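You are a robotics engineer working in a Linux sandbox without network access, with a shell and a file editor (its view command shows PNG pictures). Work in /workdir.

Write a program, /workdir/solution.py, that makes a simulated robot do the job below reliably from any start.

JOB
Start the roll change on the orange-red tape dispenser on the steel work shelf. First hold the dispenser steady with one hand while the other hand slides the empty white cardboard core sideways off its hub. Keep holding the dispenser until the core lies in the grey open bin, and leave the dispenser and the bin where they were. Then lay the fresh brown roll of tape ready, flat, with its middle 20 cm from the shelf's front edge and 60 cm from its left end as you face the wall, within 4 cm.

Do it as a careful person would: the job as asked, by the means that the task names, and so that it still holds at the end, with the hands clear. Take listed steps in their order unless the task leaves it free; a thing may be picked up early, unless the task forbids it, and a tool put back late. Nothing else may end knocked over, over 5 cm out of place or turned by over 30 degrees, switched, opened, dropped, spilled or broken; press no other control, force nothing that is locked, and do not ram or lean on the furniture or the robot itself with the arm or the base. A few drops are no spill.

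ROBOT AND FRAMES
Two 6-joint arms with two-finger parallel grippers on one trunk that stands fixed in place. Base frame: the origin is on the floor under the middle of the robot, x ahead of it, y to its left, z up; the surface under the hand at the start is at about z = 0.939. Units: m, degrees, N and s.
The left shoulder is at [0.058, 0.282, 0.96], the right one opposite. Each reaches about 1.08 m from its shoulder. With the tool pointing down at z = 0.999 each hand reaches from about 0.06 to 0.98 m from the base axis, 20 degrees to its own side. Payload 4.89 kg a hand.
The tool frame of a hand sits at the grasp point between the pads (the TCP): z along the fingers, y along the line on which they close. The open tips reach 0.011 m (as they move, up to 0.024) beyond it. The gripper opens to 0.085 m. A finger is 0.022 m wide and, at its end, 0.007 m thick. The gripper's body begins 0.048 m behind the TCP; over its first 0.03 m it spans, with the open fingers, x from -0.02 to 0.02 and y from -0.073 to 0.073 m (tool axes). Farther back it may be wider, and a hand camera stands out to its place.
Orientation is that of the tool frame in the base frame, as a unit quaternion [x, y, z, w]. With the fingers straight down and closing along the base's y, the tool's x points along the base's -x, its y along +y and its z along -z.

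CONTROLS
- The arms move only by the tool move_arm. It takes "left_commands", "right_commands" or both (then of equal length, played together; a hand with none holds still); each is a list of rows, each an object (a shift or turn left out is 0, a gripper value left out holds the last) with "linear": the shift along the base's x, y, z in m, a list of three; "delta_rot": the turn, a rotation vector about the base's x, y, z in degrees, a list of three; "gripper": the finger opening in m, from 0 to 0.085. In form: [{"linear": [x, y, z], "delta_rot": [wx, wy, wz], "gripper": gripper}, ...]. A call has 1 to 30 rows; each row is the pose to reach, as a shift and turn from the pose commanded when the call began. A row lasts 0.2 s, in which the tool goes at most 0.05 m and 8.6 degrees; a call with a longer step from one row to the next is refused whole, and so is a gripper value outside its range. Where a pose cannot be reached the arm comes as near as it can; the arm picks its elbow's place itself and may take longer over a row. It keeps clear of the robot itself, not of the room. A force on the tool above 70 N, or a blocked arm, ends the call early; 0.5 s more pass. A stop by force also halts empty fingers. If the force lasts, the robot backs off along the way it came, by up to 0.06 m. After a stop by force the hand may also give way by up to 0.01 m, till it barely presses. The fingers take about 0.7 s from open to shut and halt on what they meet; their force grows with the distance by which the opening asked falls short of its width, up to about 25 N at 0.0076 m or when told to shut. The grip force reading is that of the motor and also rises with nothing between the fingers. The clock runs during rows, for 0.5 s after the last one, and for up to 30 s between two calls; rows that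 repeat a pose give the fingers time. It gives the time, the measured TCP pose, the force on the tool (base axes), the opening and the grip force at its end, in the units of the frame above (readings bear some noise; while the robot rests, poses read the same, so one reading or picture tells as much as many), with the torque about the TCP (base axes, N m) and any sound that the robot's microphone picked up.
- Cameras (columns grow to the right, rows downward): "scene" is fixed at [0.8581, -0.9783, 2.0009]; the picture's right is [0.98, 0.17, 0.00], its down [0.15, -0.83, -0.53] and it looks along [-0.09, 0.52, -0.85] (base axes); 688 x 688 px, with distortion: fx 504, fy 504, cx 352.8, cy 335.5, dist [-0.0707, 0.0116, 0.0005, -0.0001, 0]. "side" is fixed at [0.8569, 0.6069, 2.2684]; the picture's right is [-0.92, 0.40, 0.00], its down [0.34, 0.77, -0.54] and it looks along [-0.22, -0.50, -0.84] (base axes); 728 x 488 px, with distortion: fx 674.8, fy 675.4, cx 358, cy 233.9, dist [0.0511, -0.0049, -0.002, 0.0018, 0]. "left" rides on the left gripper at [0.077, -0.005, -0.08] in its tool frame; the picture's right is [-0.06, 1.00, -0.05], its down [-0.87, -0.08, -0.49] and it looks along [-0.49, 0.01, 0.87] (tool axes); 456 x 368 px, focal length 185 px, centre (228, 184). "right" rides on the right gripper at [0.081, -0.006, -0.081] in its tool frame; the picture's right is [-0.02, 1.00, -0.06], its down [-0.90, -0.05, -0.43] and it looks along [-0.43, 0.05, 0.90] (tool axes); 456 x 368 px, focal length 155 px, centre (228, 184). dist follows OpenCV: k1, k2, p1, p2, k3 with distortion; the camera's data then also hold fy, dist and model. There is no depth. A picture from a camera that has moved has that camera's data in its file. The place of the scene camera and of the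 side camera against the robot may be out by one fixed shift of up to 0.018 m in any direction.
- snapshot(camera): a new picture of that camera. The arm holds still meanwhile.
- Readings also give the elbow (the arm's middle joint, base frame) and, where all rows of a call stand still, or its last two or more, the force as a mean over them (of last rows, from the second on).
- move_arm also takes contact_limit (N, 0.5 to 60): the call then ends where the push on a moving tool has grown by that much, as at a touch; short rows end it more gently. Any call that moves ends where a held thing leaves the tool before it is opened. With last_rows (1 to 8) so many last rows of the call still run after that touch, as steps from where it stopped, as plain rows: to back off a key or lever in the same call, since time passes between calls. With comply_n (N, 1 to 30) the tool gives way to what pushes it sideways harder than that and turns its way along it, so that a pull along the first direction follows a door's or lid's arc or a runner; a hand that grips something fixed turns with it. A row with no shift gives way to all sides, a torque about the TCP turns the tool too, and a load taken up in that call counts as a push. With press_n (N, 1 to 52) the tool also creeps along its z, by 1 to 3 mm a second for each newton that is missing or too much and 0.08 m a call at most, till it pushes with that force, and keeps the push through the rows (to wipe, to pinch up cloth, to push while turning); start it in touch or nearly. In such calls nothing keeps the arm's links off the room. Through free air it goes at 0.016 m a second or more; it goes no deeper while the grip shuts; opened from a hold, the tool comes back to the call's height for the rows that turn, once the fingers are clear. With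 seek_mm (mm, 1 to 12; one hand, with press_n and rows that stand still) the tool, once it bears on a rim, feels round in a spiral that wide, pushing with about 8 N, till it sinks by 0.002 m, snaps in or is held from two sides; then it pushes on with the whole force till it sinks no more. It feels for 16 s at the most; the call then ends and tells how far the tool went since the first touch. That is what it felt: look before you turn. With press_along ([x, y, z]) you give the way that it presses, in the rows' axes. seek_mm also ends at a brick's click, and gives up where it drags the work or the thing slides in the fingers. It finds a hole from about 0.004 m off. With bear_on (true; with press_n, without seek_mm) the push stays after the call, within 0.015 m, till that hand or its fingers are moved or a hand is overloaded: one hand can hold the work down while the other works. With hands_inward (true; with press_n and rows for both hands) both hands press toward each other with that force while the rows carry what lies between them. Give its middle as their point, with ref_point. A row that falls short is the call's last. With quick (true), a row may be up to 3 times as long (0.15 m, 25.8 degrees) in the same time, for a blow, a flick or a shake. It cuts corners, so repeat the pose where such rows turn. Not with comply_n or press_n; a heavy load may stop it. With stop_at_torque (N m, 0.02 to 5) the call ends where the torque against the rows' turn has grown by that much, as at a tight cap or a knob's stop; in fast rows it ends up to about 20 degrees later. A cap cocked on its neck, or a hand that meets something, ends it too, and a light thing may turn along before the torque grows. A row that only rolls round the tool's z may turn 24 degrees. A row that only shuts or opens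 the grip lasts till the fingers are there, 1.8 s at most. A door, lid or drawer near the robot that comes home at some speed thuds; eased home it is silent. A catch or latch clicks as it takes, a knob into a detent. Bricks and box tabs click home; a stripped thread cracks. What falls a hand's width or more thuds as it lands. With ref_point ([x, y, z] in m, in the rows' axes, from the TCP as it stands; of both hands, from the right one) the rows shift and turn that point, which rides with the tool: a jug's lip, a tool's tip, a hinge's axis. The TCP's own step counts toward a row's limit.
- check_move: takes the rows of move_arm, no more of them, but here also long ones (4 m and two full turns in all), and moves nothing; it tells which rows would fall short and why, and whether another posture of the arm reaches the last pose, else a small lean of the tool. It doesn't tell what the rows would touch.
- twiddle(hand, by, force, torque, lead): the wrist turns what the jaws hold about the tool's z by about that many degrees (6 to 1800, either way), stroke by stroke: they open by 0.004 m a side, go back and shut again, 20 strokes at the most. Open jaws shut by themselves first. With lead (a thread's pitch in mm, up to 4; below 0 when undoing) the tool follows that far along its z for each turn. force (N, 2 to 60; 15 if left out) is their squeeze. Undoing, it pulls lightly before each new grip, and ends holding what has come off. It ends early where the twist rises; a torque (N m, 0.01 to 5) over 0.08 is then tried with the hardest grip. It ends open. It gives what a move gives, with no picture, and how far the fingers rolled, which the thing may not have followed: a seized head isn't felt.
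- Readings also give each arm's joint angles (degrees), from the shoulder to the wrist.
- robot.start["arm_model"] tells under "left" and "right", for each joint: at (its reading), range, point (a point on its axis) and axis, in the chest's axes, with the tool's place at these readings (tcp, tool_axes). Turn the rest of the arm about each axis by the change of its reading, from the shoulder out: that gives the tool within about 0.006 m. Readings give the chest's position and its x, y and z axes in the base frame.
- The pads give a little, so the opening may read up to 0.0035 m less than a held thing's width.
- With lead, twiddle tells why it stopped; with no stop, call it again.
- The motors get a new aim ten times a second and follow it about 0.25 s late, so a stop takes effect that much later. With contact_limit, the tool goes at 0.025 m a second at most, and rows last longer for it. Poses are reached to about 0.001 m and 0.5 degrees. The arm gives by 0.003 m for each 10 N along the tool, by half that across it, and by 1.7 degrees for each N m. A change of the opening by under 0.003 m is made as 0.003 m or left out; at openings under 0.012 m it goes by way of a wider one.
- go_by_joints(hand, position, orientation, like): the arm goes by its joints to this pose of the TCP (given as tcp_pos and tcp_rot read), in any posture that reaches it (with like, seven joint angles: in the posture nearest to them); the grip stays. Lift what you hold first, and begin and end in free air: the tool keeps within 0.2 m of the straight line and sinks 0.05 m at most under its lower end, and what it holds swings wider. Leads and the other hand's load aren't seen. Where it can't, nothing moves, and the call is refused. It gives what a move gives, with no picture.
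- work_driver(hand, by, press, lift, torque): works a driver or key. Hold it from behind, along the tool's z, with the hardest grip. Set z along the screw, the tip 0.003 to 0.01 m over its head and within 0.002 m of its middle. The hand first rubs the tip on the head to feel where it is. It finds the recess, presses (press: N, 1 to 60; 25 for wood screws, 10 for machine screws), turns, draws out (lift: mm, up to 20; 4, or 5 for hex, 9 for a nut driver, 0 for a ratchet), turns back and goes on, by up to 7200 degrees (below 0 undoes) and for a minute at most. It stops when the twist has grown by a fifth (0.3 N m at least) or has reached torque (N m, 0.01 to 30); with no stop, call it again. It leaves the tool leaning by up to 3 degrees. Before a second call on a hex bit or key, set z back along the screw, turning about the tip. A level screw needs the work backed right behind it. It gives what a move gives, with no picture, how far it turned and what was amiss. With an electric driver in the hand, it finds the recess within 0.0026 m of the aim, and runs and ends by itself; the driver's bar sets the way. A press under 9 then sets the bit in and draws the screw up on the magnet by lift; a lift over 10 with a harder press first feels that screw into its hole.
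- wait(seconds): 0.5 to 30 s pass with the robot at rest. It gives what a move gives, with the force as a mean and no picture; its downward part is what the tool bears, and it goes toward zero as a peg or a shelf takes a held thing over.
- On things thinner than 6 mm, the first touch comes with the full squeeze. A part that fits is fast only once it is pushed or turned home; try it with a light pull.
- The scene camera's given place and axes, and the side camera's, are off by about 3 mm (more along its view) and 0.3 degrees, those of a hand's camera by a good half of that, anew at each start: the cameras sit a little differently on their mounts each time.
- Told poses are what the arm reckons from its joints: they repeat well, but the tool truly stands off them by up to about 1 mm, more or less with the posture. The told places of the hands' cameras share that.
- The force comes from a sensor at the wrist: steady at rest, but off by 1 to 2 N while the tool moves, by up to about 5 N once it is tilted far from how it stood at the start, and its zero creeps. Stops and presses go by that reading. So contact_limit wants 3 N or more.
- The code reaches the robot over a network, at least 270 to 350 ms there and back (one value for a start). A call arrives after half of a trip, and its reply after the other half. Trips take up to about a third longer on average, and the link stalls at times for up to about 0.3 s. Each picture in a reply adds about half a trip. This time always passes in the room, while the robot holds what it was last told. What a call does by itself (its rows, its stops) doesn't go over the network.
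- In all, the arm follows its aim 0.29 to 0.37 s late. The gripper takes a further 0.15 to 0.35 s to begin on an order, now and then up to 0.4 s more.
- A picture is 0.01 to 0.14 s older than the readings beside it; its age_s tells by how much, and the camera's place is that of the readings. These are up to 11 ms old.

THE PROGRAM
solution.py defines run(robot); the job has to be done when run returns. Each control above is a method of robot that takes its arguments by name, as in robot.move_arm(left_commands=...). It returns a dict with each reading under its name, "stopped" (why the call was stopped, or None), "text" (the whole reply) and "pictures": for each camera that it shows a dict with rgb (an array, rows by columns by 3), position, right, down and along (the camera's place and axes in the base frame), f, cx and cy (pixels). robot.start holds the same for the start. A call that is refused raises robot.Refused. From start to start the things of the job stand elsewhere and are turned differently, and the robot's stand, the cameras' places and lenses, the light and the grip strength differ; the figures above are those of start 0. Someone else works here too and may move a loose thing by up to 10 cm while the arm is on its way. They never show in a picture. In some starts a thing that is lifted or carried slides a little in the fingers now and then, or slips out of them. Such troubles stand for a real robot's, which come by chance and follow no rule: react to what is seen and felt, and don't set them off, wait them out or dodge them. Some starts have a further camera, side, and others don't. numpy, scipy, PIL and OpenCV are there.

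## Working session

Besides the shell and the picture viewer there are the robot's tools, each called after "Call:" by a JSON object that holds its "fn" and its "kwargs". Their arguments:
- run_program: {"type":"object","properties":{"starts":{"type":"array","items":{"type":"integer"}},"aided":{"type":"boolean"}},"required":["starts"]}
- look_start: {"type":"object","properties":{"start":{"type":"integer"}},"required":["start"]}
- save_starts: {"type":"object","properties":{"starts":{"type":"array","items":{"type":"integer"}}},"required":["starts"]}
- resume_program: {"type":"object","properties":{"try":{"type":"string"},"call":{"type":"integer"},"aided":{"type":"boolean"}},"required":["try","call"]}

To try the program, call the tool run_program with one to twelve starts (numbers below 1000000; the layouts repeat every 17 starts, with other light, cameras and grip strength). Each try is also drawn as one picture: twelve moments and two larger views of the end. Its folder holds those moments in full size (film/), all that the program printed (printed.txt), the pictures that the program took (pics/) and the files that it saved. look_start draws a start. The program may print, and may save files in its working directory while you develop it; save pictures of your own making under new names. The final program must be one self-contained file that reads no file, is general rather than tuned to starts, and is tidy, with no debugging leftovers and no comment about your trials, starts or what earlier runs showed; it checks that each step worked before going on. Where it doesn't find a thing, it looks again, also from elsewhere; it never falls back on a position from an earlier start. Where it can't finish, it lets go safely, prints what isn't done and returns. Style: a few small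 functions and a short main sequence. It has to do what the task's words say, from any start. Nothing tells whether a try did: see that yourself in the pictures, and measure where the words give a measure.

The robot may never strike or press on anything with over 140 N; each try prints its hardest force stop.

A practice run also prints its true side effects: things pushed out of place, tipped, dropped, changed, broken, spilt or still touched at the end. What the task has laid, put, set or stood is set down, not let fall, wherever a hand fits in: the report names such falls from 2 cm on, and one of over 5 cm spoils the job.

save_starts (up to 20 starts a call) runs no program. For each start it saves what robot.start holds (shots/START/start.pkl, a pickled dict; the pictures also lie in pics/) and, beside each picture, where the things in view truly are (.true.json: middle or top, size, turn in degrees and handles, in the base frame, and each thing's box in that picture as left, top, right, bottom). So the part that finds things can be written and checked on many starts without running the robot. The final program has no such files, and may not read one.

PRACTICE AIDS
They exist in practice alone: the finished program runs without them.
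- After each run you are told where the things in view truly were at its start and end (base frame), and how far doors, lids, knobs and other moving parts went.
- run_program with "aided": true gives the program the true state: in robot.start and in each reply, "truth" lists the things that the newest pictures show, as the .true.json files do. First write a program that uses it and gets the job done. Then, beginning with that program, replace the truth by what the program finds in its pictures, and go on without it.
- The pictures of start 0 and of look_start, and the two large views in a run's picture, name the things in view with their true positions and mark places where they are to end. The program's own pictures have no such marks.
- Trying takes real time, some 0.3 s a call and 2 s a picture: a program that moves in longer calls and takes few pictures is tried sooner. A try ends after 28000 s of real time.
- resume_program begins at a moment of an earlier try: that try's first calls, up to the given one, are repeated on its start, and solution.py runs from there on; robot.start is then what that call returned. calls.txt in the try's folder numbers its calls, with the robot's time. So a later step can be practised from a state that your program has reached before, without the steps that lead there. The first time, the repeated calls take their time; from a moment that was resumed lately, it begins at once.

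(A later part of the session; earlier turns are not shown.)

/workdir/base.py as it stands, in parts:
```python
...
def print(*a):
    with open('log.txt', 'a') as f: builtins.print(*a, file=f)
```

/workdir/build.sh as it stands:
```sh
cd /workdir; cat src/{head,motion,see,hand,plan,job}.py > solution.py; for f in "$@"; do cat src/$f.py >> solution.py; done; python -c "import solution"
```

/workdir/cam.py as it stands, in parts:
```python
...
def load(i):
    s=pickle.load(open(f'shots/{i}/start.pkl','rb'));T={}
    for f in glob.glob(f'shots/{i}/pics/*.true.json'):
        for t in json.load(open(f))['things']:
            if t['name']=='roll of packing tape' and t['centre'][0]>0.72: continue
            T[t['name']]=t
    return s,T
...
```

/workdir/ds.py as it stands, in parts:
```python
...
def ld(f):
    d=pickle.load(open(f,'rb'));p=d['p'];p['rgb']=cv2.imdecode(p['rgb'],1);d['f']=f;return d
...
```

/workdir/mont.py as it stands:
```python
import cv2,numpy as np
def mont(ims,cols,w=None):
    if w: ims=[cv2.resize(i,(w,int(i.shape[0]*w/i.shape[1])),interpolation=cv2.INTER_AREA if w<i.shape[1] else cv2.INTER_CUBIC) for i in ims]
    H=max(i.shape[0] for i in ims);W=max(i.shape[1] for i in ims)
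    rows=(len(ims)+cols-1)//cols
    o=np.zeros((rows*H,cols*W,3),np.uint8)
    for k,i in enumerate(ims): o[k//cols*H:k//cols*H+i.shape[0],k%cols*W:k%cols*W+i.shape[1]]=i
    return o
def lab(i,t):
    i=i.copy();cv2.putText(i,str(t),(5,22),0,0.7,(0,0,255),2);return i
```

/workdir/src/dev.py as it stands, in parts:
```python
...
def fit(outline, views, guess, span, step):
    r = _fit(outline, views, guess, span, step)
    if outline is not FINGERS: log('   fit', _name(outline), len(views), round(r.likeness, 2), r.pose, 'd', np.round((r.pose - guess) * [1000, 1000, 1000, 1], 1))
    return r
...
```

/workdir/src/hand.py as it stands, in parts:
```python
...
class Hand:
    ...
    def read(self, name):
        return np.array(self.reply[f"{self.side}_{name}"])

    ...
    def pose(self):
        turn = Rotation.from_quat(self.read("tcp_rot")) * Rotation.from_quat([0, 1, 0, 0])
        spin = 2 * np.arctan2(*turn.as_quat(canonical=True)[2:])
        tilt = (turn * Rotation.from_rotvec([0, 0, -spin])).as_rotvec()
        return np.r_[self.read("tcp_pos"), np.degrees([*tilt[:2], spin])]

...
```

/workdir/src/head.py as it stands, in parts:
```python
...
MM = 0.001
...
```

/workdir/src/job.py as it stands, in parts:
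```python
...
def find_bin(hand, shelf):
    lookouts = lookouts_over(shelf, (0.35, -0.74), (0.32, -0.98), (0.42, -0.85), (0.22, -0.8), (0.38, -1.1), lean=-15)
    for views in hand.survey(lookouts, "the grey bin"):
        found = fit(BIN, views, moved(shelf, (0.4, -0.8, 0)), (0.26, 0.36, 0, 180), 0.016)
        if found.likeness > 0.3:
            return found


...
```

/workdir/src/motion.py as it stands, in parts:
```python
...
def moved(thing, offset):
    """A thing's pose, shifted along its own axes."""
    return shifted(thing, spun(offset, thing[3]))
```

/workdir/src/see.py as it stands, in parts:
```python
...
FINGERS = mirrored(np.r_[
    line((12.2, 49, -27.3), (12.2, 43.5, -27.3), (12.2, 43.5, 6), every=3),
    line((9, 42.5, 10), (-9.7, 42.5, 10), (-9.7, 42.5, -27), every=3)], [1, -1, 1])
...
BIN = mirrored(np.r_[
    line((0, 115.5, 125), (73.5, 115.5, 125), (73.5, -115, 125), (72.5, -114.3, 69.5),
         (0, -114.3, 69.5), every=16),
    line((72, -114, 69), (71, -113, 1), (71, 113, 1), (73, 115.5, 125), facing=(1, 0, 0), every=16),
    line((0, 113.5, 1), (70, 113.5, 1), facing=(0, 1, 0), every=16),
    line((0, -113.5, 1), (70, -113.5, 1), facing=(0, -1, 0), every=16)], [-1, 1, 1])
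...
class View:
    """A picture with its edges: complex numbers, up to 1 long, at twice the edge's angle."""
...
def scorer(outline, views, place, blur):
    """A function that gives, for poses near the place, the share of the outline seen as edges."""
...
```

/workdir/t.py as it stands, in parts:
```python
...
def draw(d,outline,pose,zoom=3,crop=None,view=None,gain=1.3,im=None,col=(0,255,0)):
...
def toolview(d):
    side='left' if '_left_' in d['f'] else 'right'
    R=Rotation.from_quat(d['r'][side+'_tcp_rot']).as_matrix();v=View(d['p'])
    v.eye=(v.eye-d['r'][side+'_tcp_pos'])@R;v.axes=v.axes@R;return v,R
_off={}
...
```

```bash
cd /workdir; cat runs/012_start102/log.txt | cut -c1-170; echo; cat runs/012_start103/log.txt | cut -c1-190
```

```text
>> find_dispenser
1 l 2.1 6 [0.5998, 0.3001, 1.17] e [-0.2, 0.1, 0.0] F [-1.8, -0.1, -0.1] w 0.0853 0.0  
2 snap 0 left
3 l 5.0 6 [0.5199, 0.2198, 1.2603] e [-0.1, -0.2, 0.3] F [0.2, 0.3, -0.1] w 0.0853 0.0  
4 snap 1 left
   fit DISPENSER 2 0.55 [0.5766, 0.2746, 0.9374, 2.4252] d [-7.1, -3.9, -2.6, 2.4]
   fit DISPENSER 2 0.16 [0.6599, -0.1696, 0.9086, 7.6598] d [72.3, -74.3, -31.4, 7.7]
>> find_shelf
5 l 9.5 6 [0.6003, 0.3001, 1.1696] e [0.3, 0.1, -0.4] F [-1.3, -0.2, 0.3] w 0.0853 0.0  
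6 snap 2 left
7 l 12.4 6 [0.5197, 0.2201, 1.26] e [-0.3, 0.1, 0.0] F [0.7, 0.4, -0.1] w 0.0853 0.1  
8 snap 3 left
   fit FRONT_EDGE 2 0.53 [0.3866, 0.15, 0.9374, 5.7868] d [-13.4, 0.0, 0.0, 5.8]
   fit LEFT_END 2 0.58 [0.3383, 0.6199, 0.9374, 5.7868] d [0.0, -7.6, 0.0, 0.0]
<< find_shelf [0.339, 0.62, 0.9374, 5.7868]
>> find_bin
9 r 16.2 10 [0.7616, -0.0811, 1.2269] e [-0.3, -0.3, -0.5] F [-0.1, -0.1, 0.5] w 0.0853 0.1  
10 snap 4 right
11 r 19.8 9 [0.7561, -0.3226, 1.2279] e [-0.1, 0.1, 0.5] F [0.2, 0.4, 0.7] w 0.0853 0.1  
12 snap 5 right
   fit BIN 2 0.3 [0.9189, 0.0304, 0.9374, 38.2731] d [101.2, 166.0, 0.0, 32.5]
13 r 25.3 7 [0.8426, -0.1832, 1.227] e [0.0, 0.1, -0.4] F [0.0, -0.2, 0.4] w 0.0853 0.1  
14 snap 6 right
   fit BIN 2 0.28 [0.9186, 0.0306, 0.9374, 38.5925] d [101.0, 166.1, 0.0, 32.8]
15 r 30.9 8 [0.6384, -0.1532, 1.2279] e [-0.2, 0.5, 0.5] F [0.2, 0.0, 0.3] w 0.0853 0.1  
16 snap 7 right
   fit BIN 2 0.28 [0.9185, 0.0299, 0.9374, 38.19] d [100.8, 165.4, 0.0, 32.4]
17 r 37.1 11 [0.8284, -0.4368, 1.227] e [0.4, -0.7, -0.4] F [-0.5, 0.6, 0.7] w 0.0853 0.0  
18 snap 8 right
   fit BIN 2 0.29 [0.9195, 0.0306, 0.9374, 38.3303] d [101.9, 166.1, 0.0, 32.5]
19 wait [0.0853, 0.0, 0.0853, 0.0] 
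20 r 43.9 8 [0.8283, -0.4365, 1.2271] e [0.0, 0.0, 0.0] F [-0.5, 0.4, 0.6] w 0.0853 0.2  
21 r 46.0 5 [0.8286, -0.436, 1.3071] e [0.3, 0.5, -0.0] F [-0.3, 0.3, 0.0] w 0.0853 0.0  
22 wait [0.0853, 0.0, 0.0853, 0.1] 
23 l 49.9 8 [0.5198, 0.2202, 1.2599] e [0.0, 0.0, 0.0] F [0.3, 0.2, -0.2] w 0.0853 0.0  
24 l 52.0 5 [0.5197, 0.2203, 1.3399] e [-0.1, 0.1, 0.0] F [0.6, 0.3, -0.1] w 0.0853 0.1  

>> find_dispenser
1 l 2.8 10 [0.5995, 0.3, 1.1701] e [-0.5, 0.0, 0.1] F [-0.3, -0.2, 1.1] w 0.0853 0.1  
2 snap 0 left
3 l 5.9 8 [0.5198, 0.2199, 1.2599] e [-0.2, -0.1, -0.1] F [-0.5, -0.1, 0.4] w 0.0853 0.0  
4 snap 1 left
   fit DISPENSER 2 0.17 [0.5894, -0.1375, 0.9178, 9.0075] d [67.6, -57.8, -22.2, 9.0]
   fit DISPENSER 2 0.58 [0.5803, 0.2903, 0.9384, 25.1523] d [-5.3, -9.7, -1.6, 25.2]
>> find_shelf
5 l 10.8 8 [0.6001, 0.3005, 1.1706] e [0.1, 0.5, 0.6] F [0.3, -0.6, 1.5] w 0.0853 0.1  
6 snap 2 left
7 l 13.8 8 [0.5198, 0.2197, 1.2594] e [-0.2, -0.3, -0.6] F [-0.6, 0.4, -0.2] w 0.0853 0.1  
8 snap 3 left
   fit FRONT_EDGE 2 0.59 [0.4016, 0.15, 0.9384, 6.5432] d [1.6, 0.0, 0.0, 6.5]
   fit LEFT_END 2 0.56 [0.3469, 0.6482, 0.9384, 6.5432] d [0.0, 21.3, 0.0, 0.0]
<< find_shelf [0.3445, 0.6479, 0.9384, 6.5432]
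>> find_bin
9 r 18.1 12 [0.7764, -0.0472, 1.2284] e [-0.1, 0.2, 0.0] F [-0.4, 0.6, -0.5] w 0.0853 0.0  
10 snap 4 right
11 r 21.4 9 [0.7744, -0.2895, 1.2283] e [0.3, -0.3, -0.1] F [-0.6, 0.5, -0.3] w 0.0853 0.0  
12 snap 5 right
   fit BIN 2 0.39 [0.9509, -0.0333, 0.9384, -102.8365] d [117.8, 68.0, 0.0, -109.4]
>> hold_dispenser
13 l 27.3 10 [0.6119, 0.3046, 1.055] e [0.5, -0.1, 0.1] F [0.1, 0.5, 1.1] w 0.0853 0.0  
14 snap 6 left
   fit DISPENSER 1 0.57 [0.5806, 0.2903, 0.9384, 24.9871] d [0.3, -0.1, 0.0, -0.2]
15 l 32.5 3 [0.611, 0.3047, 0.9647] e [-0.4, 0.1, -0.2] F [0.3, 0.5, 0.8] w 0.0853 0.0  
16 snap 7 left
   fit DISPENSER 1 0.39 [0.5815, 0.2905, 0.9384, 24.9791] d [0.8, 0.3, 0.0, -0.0]
17 l 36.5 8 [0.6113, 0.3047, 0.9652] e [0.3, 0.0, 0.5] F [0.2, 0.8, 1.8] w 0.0788 92.8  
18 wait [0.0788, 92.7, 0.0853, 0.0] 
>> take_core
19 r 42.3 18 [0.573, 0.1988, 1.0287] e [0.2, 0.1, -0.4] F [-1.2, -0.5, -0.7] w 0.0853 0.1  
20 snap 8 right
   fit CORE_ON_EDGE 1 0.55 [0.5411, 0.2671, 0.9419, 25.74] d [0.1, -0.0, 0.0, 0.8]
21 r 48.0 3 [0.5457, 0.2567, 0.9821] e [-0.2, -0.5, 0.2] F [-1.7, -0.7, -0.3] w 0.0853 0.0  
22 snap 9 right
   fit CORE_ON_EDGE 1 0.48 [0.541, 0.2666, 0.9419, 24.6921] d [-0.1, -0.5, 0.0, -1.0]
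23 r 51.6 8 [0.5461, 0.2567, 0.9833] e [0.4, 0.0, 1.2] F [0.0, -0.7, 2.0] w 0.0799 11.4  
24 wait [0.0788, 92.1, 0.0799, 11.5] 
25 wait [0.0788, 92.1, 0.0799, 11.9] 
26 r 55.7 3 [0.5469, 0.2572, 0.9935] e [-0.1, 0.1, -0.7] F [-1.0, -0.9, -1.2] w 0.0805 12.0  
27 wait [0.0788, 92.3, 0.0799, 11.8] 
28 r 61.0 15 [0.5765, 0.1935, 0.9945] e [-0.1, -0.2, 0.3] F [-1.5, -0.2, -1.0] w 0.0799 11.4  
>> lay_in_bin
>> way_into_bin
<< way_into_bin [[0.9207, -0.0329, 1.1405, -5.5688, -32.9828, -144.463], [0.9525, -0.0319, 0.9905, -3.9152, -25.6614, -144.463]]
29 r 67.5 22 [0.9205, -0.0322, 1.1408] e [-0.2, 0.7, 0.3] F [-0.4, 1.2, -1.3] w 0.0799 11.2  
30 wait [0.0788, 92.4, 0.0799, 11.9] 
31 snap 10 right
   fit BIN 1 0.26 [0.9525, -0.0337, 0.9384, -101.9024] d [1.6, -0.4, 0.0, 0.9]
32 r 76.8 5 [0.9522, -0.0327, 0.991] e [-2.2, -0.8, 9.5] F [0.3, 0.7, -0.9] w 0.0797 8.6 stopped in row 5 (right hand): the force on the tool changed by as much as  
33 r 79.8 8 [0.9522, -0.0328, 0.9911] e [0.0, -0.1, 0.1] F [-0.6, 1.1, -0.7] w 0.0853 0.1  
34 r 82.3 8 [0.9212, -0.0325, 1.1396] e [0.5, 0.4, -0.9] F [-1.5, 1.3, -1.6] w 0.0853 0.1  
35 snap 11 right
   fit CORE_ON_EDGE 1 0.65 [0.9601, -0.0292, 0.9424, -58.7143] d [9.2, 4.1, 0.0, 44.1]
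   fit CORE_FLAT 1 0.18 [0.949, -0.0334, 0.9424, -102.8365] d [-1.9, -0.1, 0.0, 0.0]
<< lay_in_bin 1.0
36 l 86.6 8 [0.6112, 0.3047, 0.9652] e [0.0, 0.1, 0.0] F [-0.4, 0.4, 0.9] w 0.0853 0.1  
37 l 88.5 5 [0.6115, 0.3047, 1.0555] e [0.2, 0.0, 0.3] F [0.4, 0.9, 0.2] w 0.0853 0.0  
38 l 91.5 10 [0.5014, 0.3335, 1.2381] e [0.1, -0.2, -0.3] F [-0.5, 0.0, -0.6] w 0.0853 0.0  
>> lay_roll
>> find_bin
39 r 98.0 28 [0.7771, -0.0474, 1.2289] e [0.8, -0.4, 0.1] F [-0.2, 0.1, -0.8] w 0.0853 0.0  
40 snap 12 right
41 r 101.3 9 [0.7737, -0.2894, 1.2286] e [-0.4, -0.2, 0.2] F [-0.2, 0.7, 0.0] w 0.0853 0.0  
42 snap 13 right
   fit BIN 2 0.38 [0.9506, -0.0339, 0.9384, -102.7575] d [117.5, 67.4, 0.0, -109.3]
>> find_roll
43 r 106.6 6 [0.6452, -0.2233, 1.2287] e [-0.6, 0.1, 0.3] F [0.0, -0.8, 0.0] w 0.0853 0.1  
44 snap 14 right
45 r 109.5 7 [0.5949, -0.0477, 1.2278] e [-0.5, 0.3, -0.6] F [-0.1, -0.5, 0.0] w 0.0853 0.1  
46 snap 15 right
   fit ROLL 2 0.57 [0.5326, -0.0912, 0.9384, 0.0] d [4.8, 2.3, 0.0, 0.0]
   fit ROLL 2 0.22 [0.5298, 0.2795, 0.9384, 0.0] d [-33.0, -12.3, 0.0, 0.0]
>> place_for_roll
<< place_for_roll [0.6116, 0.0746, 0.9384, 6.5432]
47 r 115.3 20 [0.4876, -0.0917, 1.0687] e [0.5, -0.5, 0.3] F [-0.4, 0.2, 0.6] w 0.0853 0.1  
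48 snap 16 right
   fit ROLL 1 0.63 [0.5335, -0.0889, 0.9384, 2.7427] d [0.9, 2.3, 0.0, 2.7]
49 r 120.7 4 [0.4884, -0.0887, 0.974] e [0.4, 0.2, -0.4] F [-0.6, -0.1, 0.6] w 0.0853 0.0  
50 snap 17 right
   fit ROLL 1 0.34 [0.5343, -0.0897, 0.9384, 29.5024] d [0.8, -0.8, 0.0, 26.8]
51 r 125.0 8 [0.4885, -0.0887, 0.9741] e [0.1, 0.0, 0.1] F [-0.5, 0.1, 0.2] w 0.0165 97.5  
52 wait [0.0853, 0.1, 0.0165, 96.4] 
53 r 129.6 12 [0.5657, 0.0749, 0.9948] e [-0.4, 0.3, 0.4] F [-0.4, -0.3, -1.6] w 0.0159 96.8  
54 wait [0.0853, 0.1, 0.0159, 96.8] 
55 r 133.0 9 [0.566, 0.075, 0.9742] e [0.1, 0.1, 329.8] F [-0.5, 0.2, -1.2] w 0.0159 96.6 stopped in row 1 (right hand): the force on the tool changed by as much as  
56 r 136.5 8 [0.5662, 0.075, 0.9746] e [0.2, 0.0, 0.4] F [-0.5, 0.4, 0.3] w 0.0848 0.0  
57 r 138.3 4 [0.566, 0.0749, 1.0538] e [0.0, -0.1, -0.4] F [-0.2, 0.0, 0.0] w 0.0848 0.1  
>> find_bin
58 r 143.4 21 [0.7762, -0.0476, 1.2281] e [-0.4, -0.2, -0.3] F [-0.5, 0.5, -0.4] w 0.0848 0.1  
59 snap 18 right
60 r 146.7 9 [0.774, -0.2896, 1.2284] e [-0.1, -0.4, 0.0] F [-0.7, 1.0, -0.7] w 0.0848 0.1  
61 snap 19 right
   fit BIN 2 0.37 [0.9507, -0.0335, 0.9384, -102.6895] d [117.6, 67.8, 0.0, -109.2]
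>> find_roll
62 r 151.9 6 [0.6459, -0.2231, 1.2285] e [0.1, 0.3, 0.1] F [-0.3, -0.5, 0.4] w 0.0848 0.1  
63 snap 20 right
64 r 154.7 7 [0.5957, -0.0479, 1.2286] e [0.3, 0.1, 0.2] F [-0.1, -0.1, -0.3] w 0.0848 0.0  
65 snap 21 right
   fit ROLL 2 0.22 [0.5291, 0.2795, 0.9384, 0.0] d [-33.4, -12.3, 0.0, 0.0]
   fit ROLL 2 0.59 [0.6099, 0.0736, 0.9384, 0.0] d [6.3, 2.2, 0.0, 0.0]
```

```bash
cd /workdir; cat ds.py; cat > t5.py <<'E'
exec(open('t.py').read())
ims=[]
for f in sorted(glob.glob('runs/012_start102/s0[4567]_*.pkl')):
    d=ld(f)
    ims.append(draw(d,BIN,np.array([0.9189,0.0304,0.9374,38.27]),zoom=4,crop=(700,640)))
cv2.imwrite('v/a.png',np.vstack([np.hstack(ims[:2]),np.hstack(ims[2:])]))
E
python t5.py
```

```text
import pickle,glob,cv2,numpy as np
from mont import *
def ld(f):
    d=pickle.load(open(f,'rb'));p=d['p'];p['rgb']=cv2.imdecode(p['rgb'],1);d['f']=f;return d
def bgr(p,g=1.2): return np.clip(p['rgb'][:,:,::-1]*float(g),0,255).astype(np.uint8).copy()
if __name__=='__main__':
    import sys
    fs=[f for pat in sys.argv[1].split(',') for f in sorted(glob.glob('runs/'+pat+'*.pkl'))]
    cv2.imwrite('v/a.png',mont([lab(bgr(ld(f)['p']),f[5:8]+' '+f.split('start')[1][:-4]) for f in fs],int(sys.argv[2]),int(sys.argv[3])))
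```

View /workdir/v/a.png

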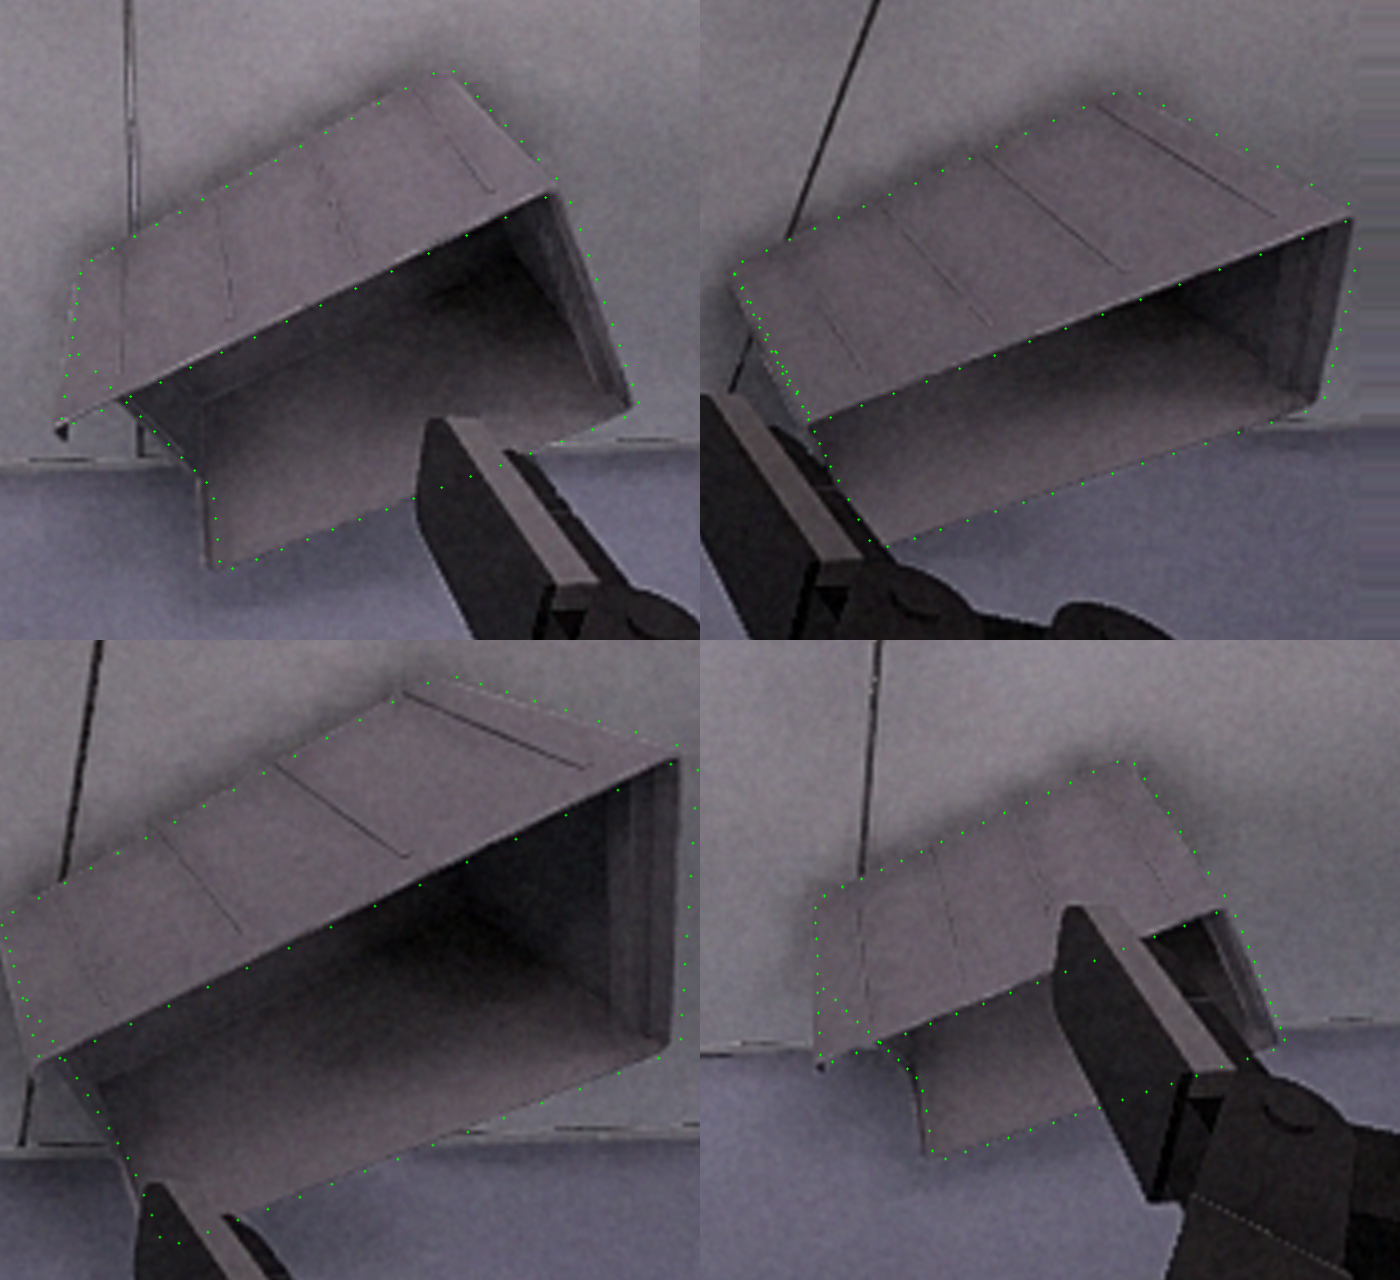

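```bash
cd /workdir; ls shots/0 shots/0/pics; python - <<'E'
import json,glob,collections
S=collections.defaultdict(lambda: collections.Counter())
for f in glob.glob('shots/*/pics/*scene*.true.json')+glob.glob('shots/*/*scene*.true.json'):
    T=json.load(open(f)); 
    T=T if isinstance(T,list) else T.get('things',T)
    for t in T:
        if t['name'] in('tape dispenser','empty tape core','core bin','roll of packing tape','front work shelf'):
            S[t['name']][str(t.get('size'))]+=1
for k,v in S.items(): print(k,v)
E
```

```text
shots/0:
pics
start.pkl

shots/0/pics:
000_left.json
000_left.png
000_left.true.json
000_right.json
000_right.png
000_right.true.json
000_scene.json
000_scene.png
000_scene.true.json
000_side.json
000_side.png
000_side.true.json
tape dispenser Counter({'[0.086, 0.181, 0.048]': 37})
empty tape core Counter({'[0.082, 0.082, 0.048]': 37})
roll of packing tape Counter({'[0.106, 0.106, 0.048]': 50})
front work shelf Counter({'[1.12, 0.24]': 37})
core bin Counter({'[0.136, 0.221]': 31, '[0.15, 0.235, 0.125]': 12})
```

```bash
cd /workdir; cat >> t.py <<'E'
def V2(d):
    side='left' if '_left_' in d['f'] else 'right'; run=os.path.dirname(d['f'])
    if (run,side) not in _off:
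        fs=sorted(glob.glob(f'{run}/s*_{side}_*.pkl'))[:2]
        _off[run,side]=fit(FINGERS,[toolview(ld(f))[0] for f in fs],np.zeros(4),(.002,.002,.002,0),.005).pose[:3]
    v=View(d['p']);v.eye=v.eye-Rotation.from_quat(d['r'][side+'_tcp_rot']).apply(_off[run,side]);return v
E
cat > t5.py <<'E'
exec(open('t.py').read())
ims=[]
ds=[ld(f) for f in sorted(glob.glob('runs/012_start102/s0[45678]_*.pkl'))]
vs=[V2(d) for d in ds]; print(_off, ds[0]['p']['f'])
T=np.array([0.917,0.027,0.939,38.27])
for z in (0.9374,0.939,0.941):
  for v in vs:
    sc=scorer(BIN,[v],T[:3],0)
    print(z,np.array([max(sc(moved(np.r_[T[:2],z,T[3]],(dx*MM,dy*MM,0)))[0] for dx in range(-3,4)) for dy in range(-8,9)]))
for d,v in zip(ds[:4],vs):
    ims.append(draw(d,BIN,T,zoom=4,crop=(700,640),view=v))
cv2.imwrite('v/a.png',np.vstack([np.hstack(ims[:2]),np.hstack(ims[2:])]))
E
python t5.py
```

```text
{('runs/012_start102', 'right'): array([-0., -0.,  0.])} 186.9
0.9374 [0.22 0.23 0.22 0.24 0.26 0.28 0.28 0.28 0.32 0.35 0.34 0.27 0.23 0.21 0.2  0.2  0.2 ]
0.9374 [0.17 0.2  0.22 0.24 0.23 0.23 0.23 0.24 0.23 0.22 0.23 0.24 0.24 0.2  0.17 0.15 0.14]
0.9374 [0.21 0.22 0.24 0.26 0.25 0.25 0.26 0.25 0.26 0.3  0.31 0.28 0.23 0.2  0.19 0.18 0.18]
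0.9374 [0.12 0.13 0.14 0.15 0.16 0.17 0.19 0.22 0.24 0.25 0.23 0.19 0.15 0.13 0.11 0.1  0.09]
0.9374 [0.19 0.22 0.24 0.21 0.17 0.15 0.18 0.24 0.3  0.34 0.31 0.25 0.19 0.15 0.14 0.14 0.14]
0.939 [0.21 0.21 0.22 0.25 0.28 0.27 0.27 0.3  0.35 0.37 0.34 0.27 0.23 0.22 0.21 0.21 0.2 ]
0.939 [0.22 0.24 0.24 0.26 0.27 0.28 0.28 0.28 0.3  0.31 0.29 0.26 0.22 0.21 0.19 0.19 0.18]
0.939 [0.23 0.25 0.25 0.24 0.24 0.26 0.27 0.3  0.34 0.33 0.29 0.25 0.22 0.21 0.2  0.2  0.19]
0.939 [0.12 0.13 0.14 0.15 0.16 0.17 0.19 0.22 0.25 0.26 0.23 0.19 0.15 0.13 0.12 0.11 0.1 ]
0.939 [0.23 0.26 0.25 0.21 0.18 0.19 0.23 0.3  0.35 0.35 0.3  0.23 0.19 0.17 0.16 0.16 0.16]
0.941 [0.2  0.2  0.21 0.24 0.27 0.26 0.26 0.3  0.36 0.38 0.32 0.26 0.24 0.23 0.22 0.21 0.2 ]
0.941 [0.21 0.22 0.24 0.26 0.28 0.29 0.32 0.33 0.32 0.28 0.24 0.22 0.21 0.2  0.2  0.18 0.18]
0.941 [0.25 0.24 0.22 0.23 0.24 0.27 0.32 0.37 0.33 0.27 0.24 0.22 0.21 0.2  0.19 0.19 0.2 ]
0.941 [0.11 0.11 0.12 0.14 0.16 0.17 0.19 0.22 0.25 0.26 0.23 0.18 0.15 0.13 0.12 0.11 0.1 ]
0.941 [0.26 0.25 0.2  0.17 0.17 0.21 0.28 0.34 0.34 0.29 0.22 0.18 0.17 0.15 0.15 0.16 0.17]
```

View /workdir/v/a.png

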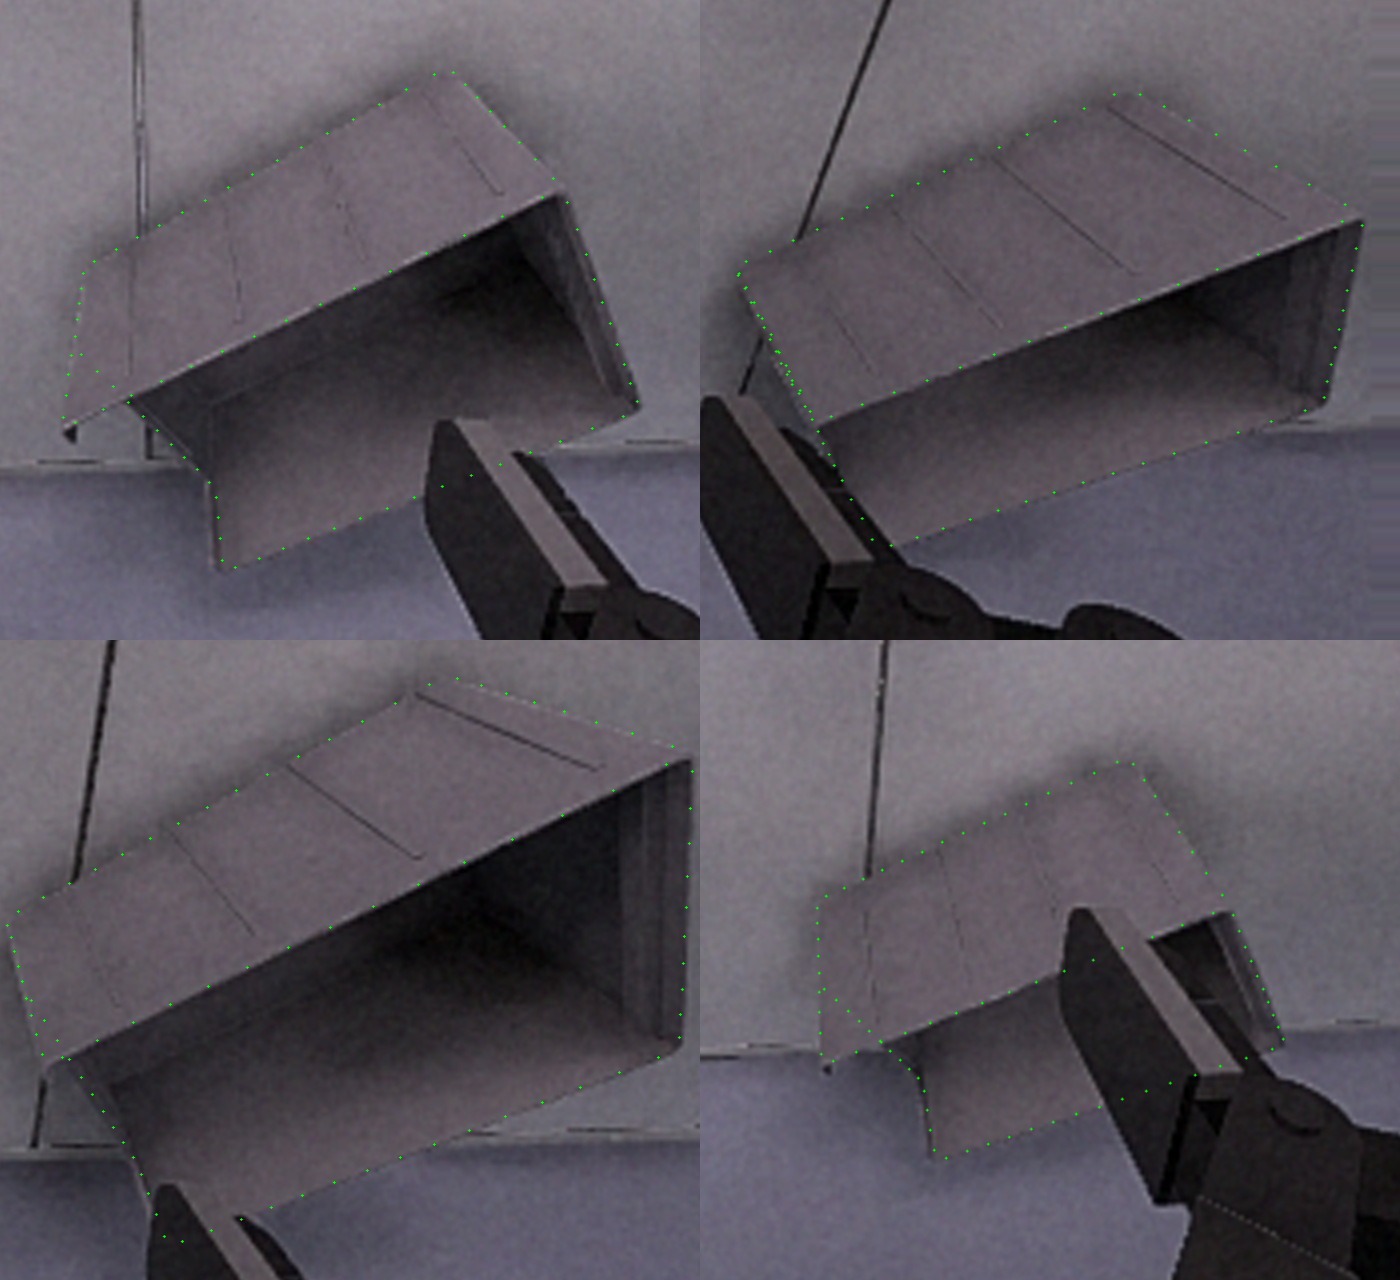

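```bash
cd /workdir; python - <<'E'
p='src/job.py'; s=open(p).read()
s=s.replace('''(0.26, 0.36, 0, 180), 0.016)
        if found.likeness > 0.3:''','''(0.26, 0.36, 0, 180), 0.016)
        if found.likeness > 0.23:''')
open(p,'w').write(s)
E
bash build.sh dev
```

```text
(no output)
```

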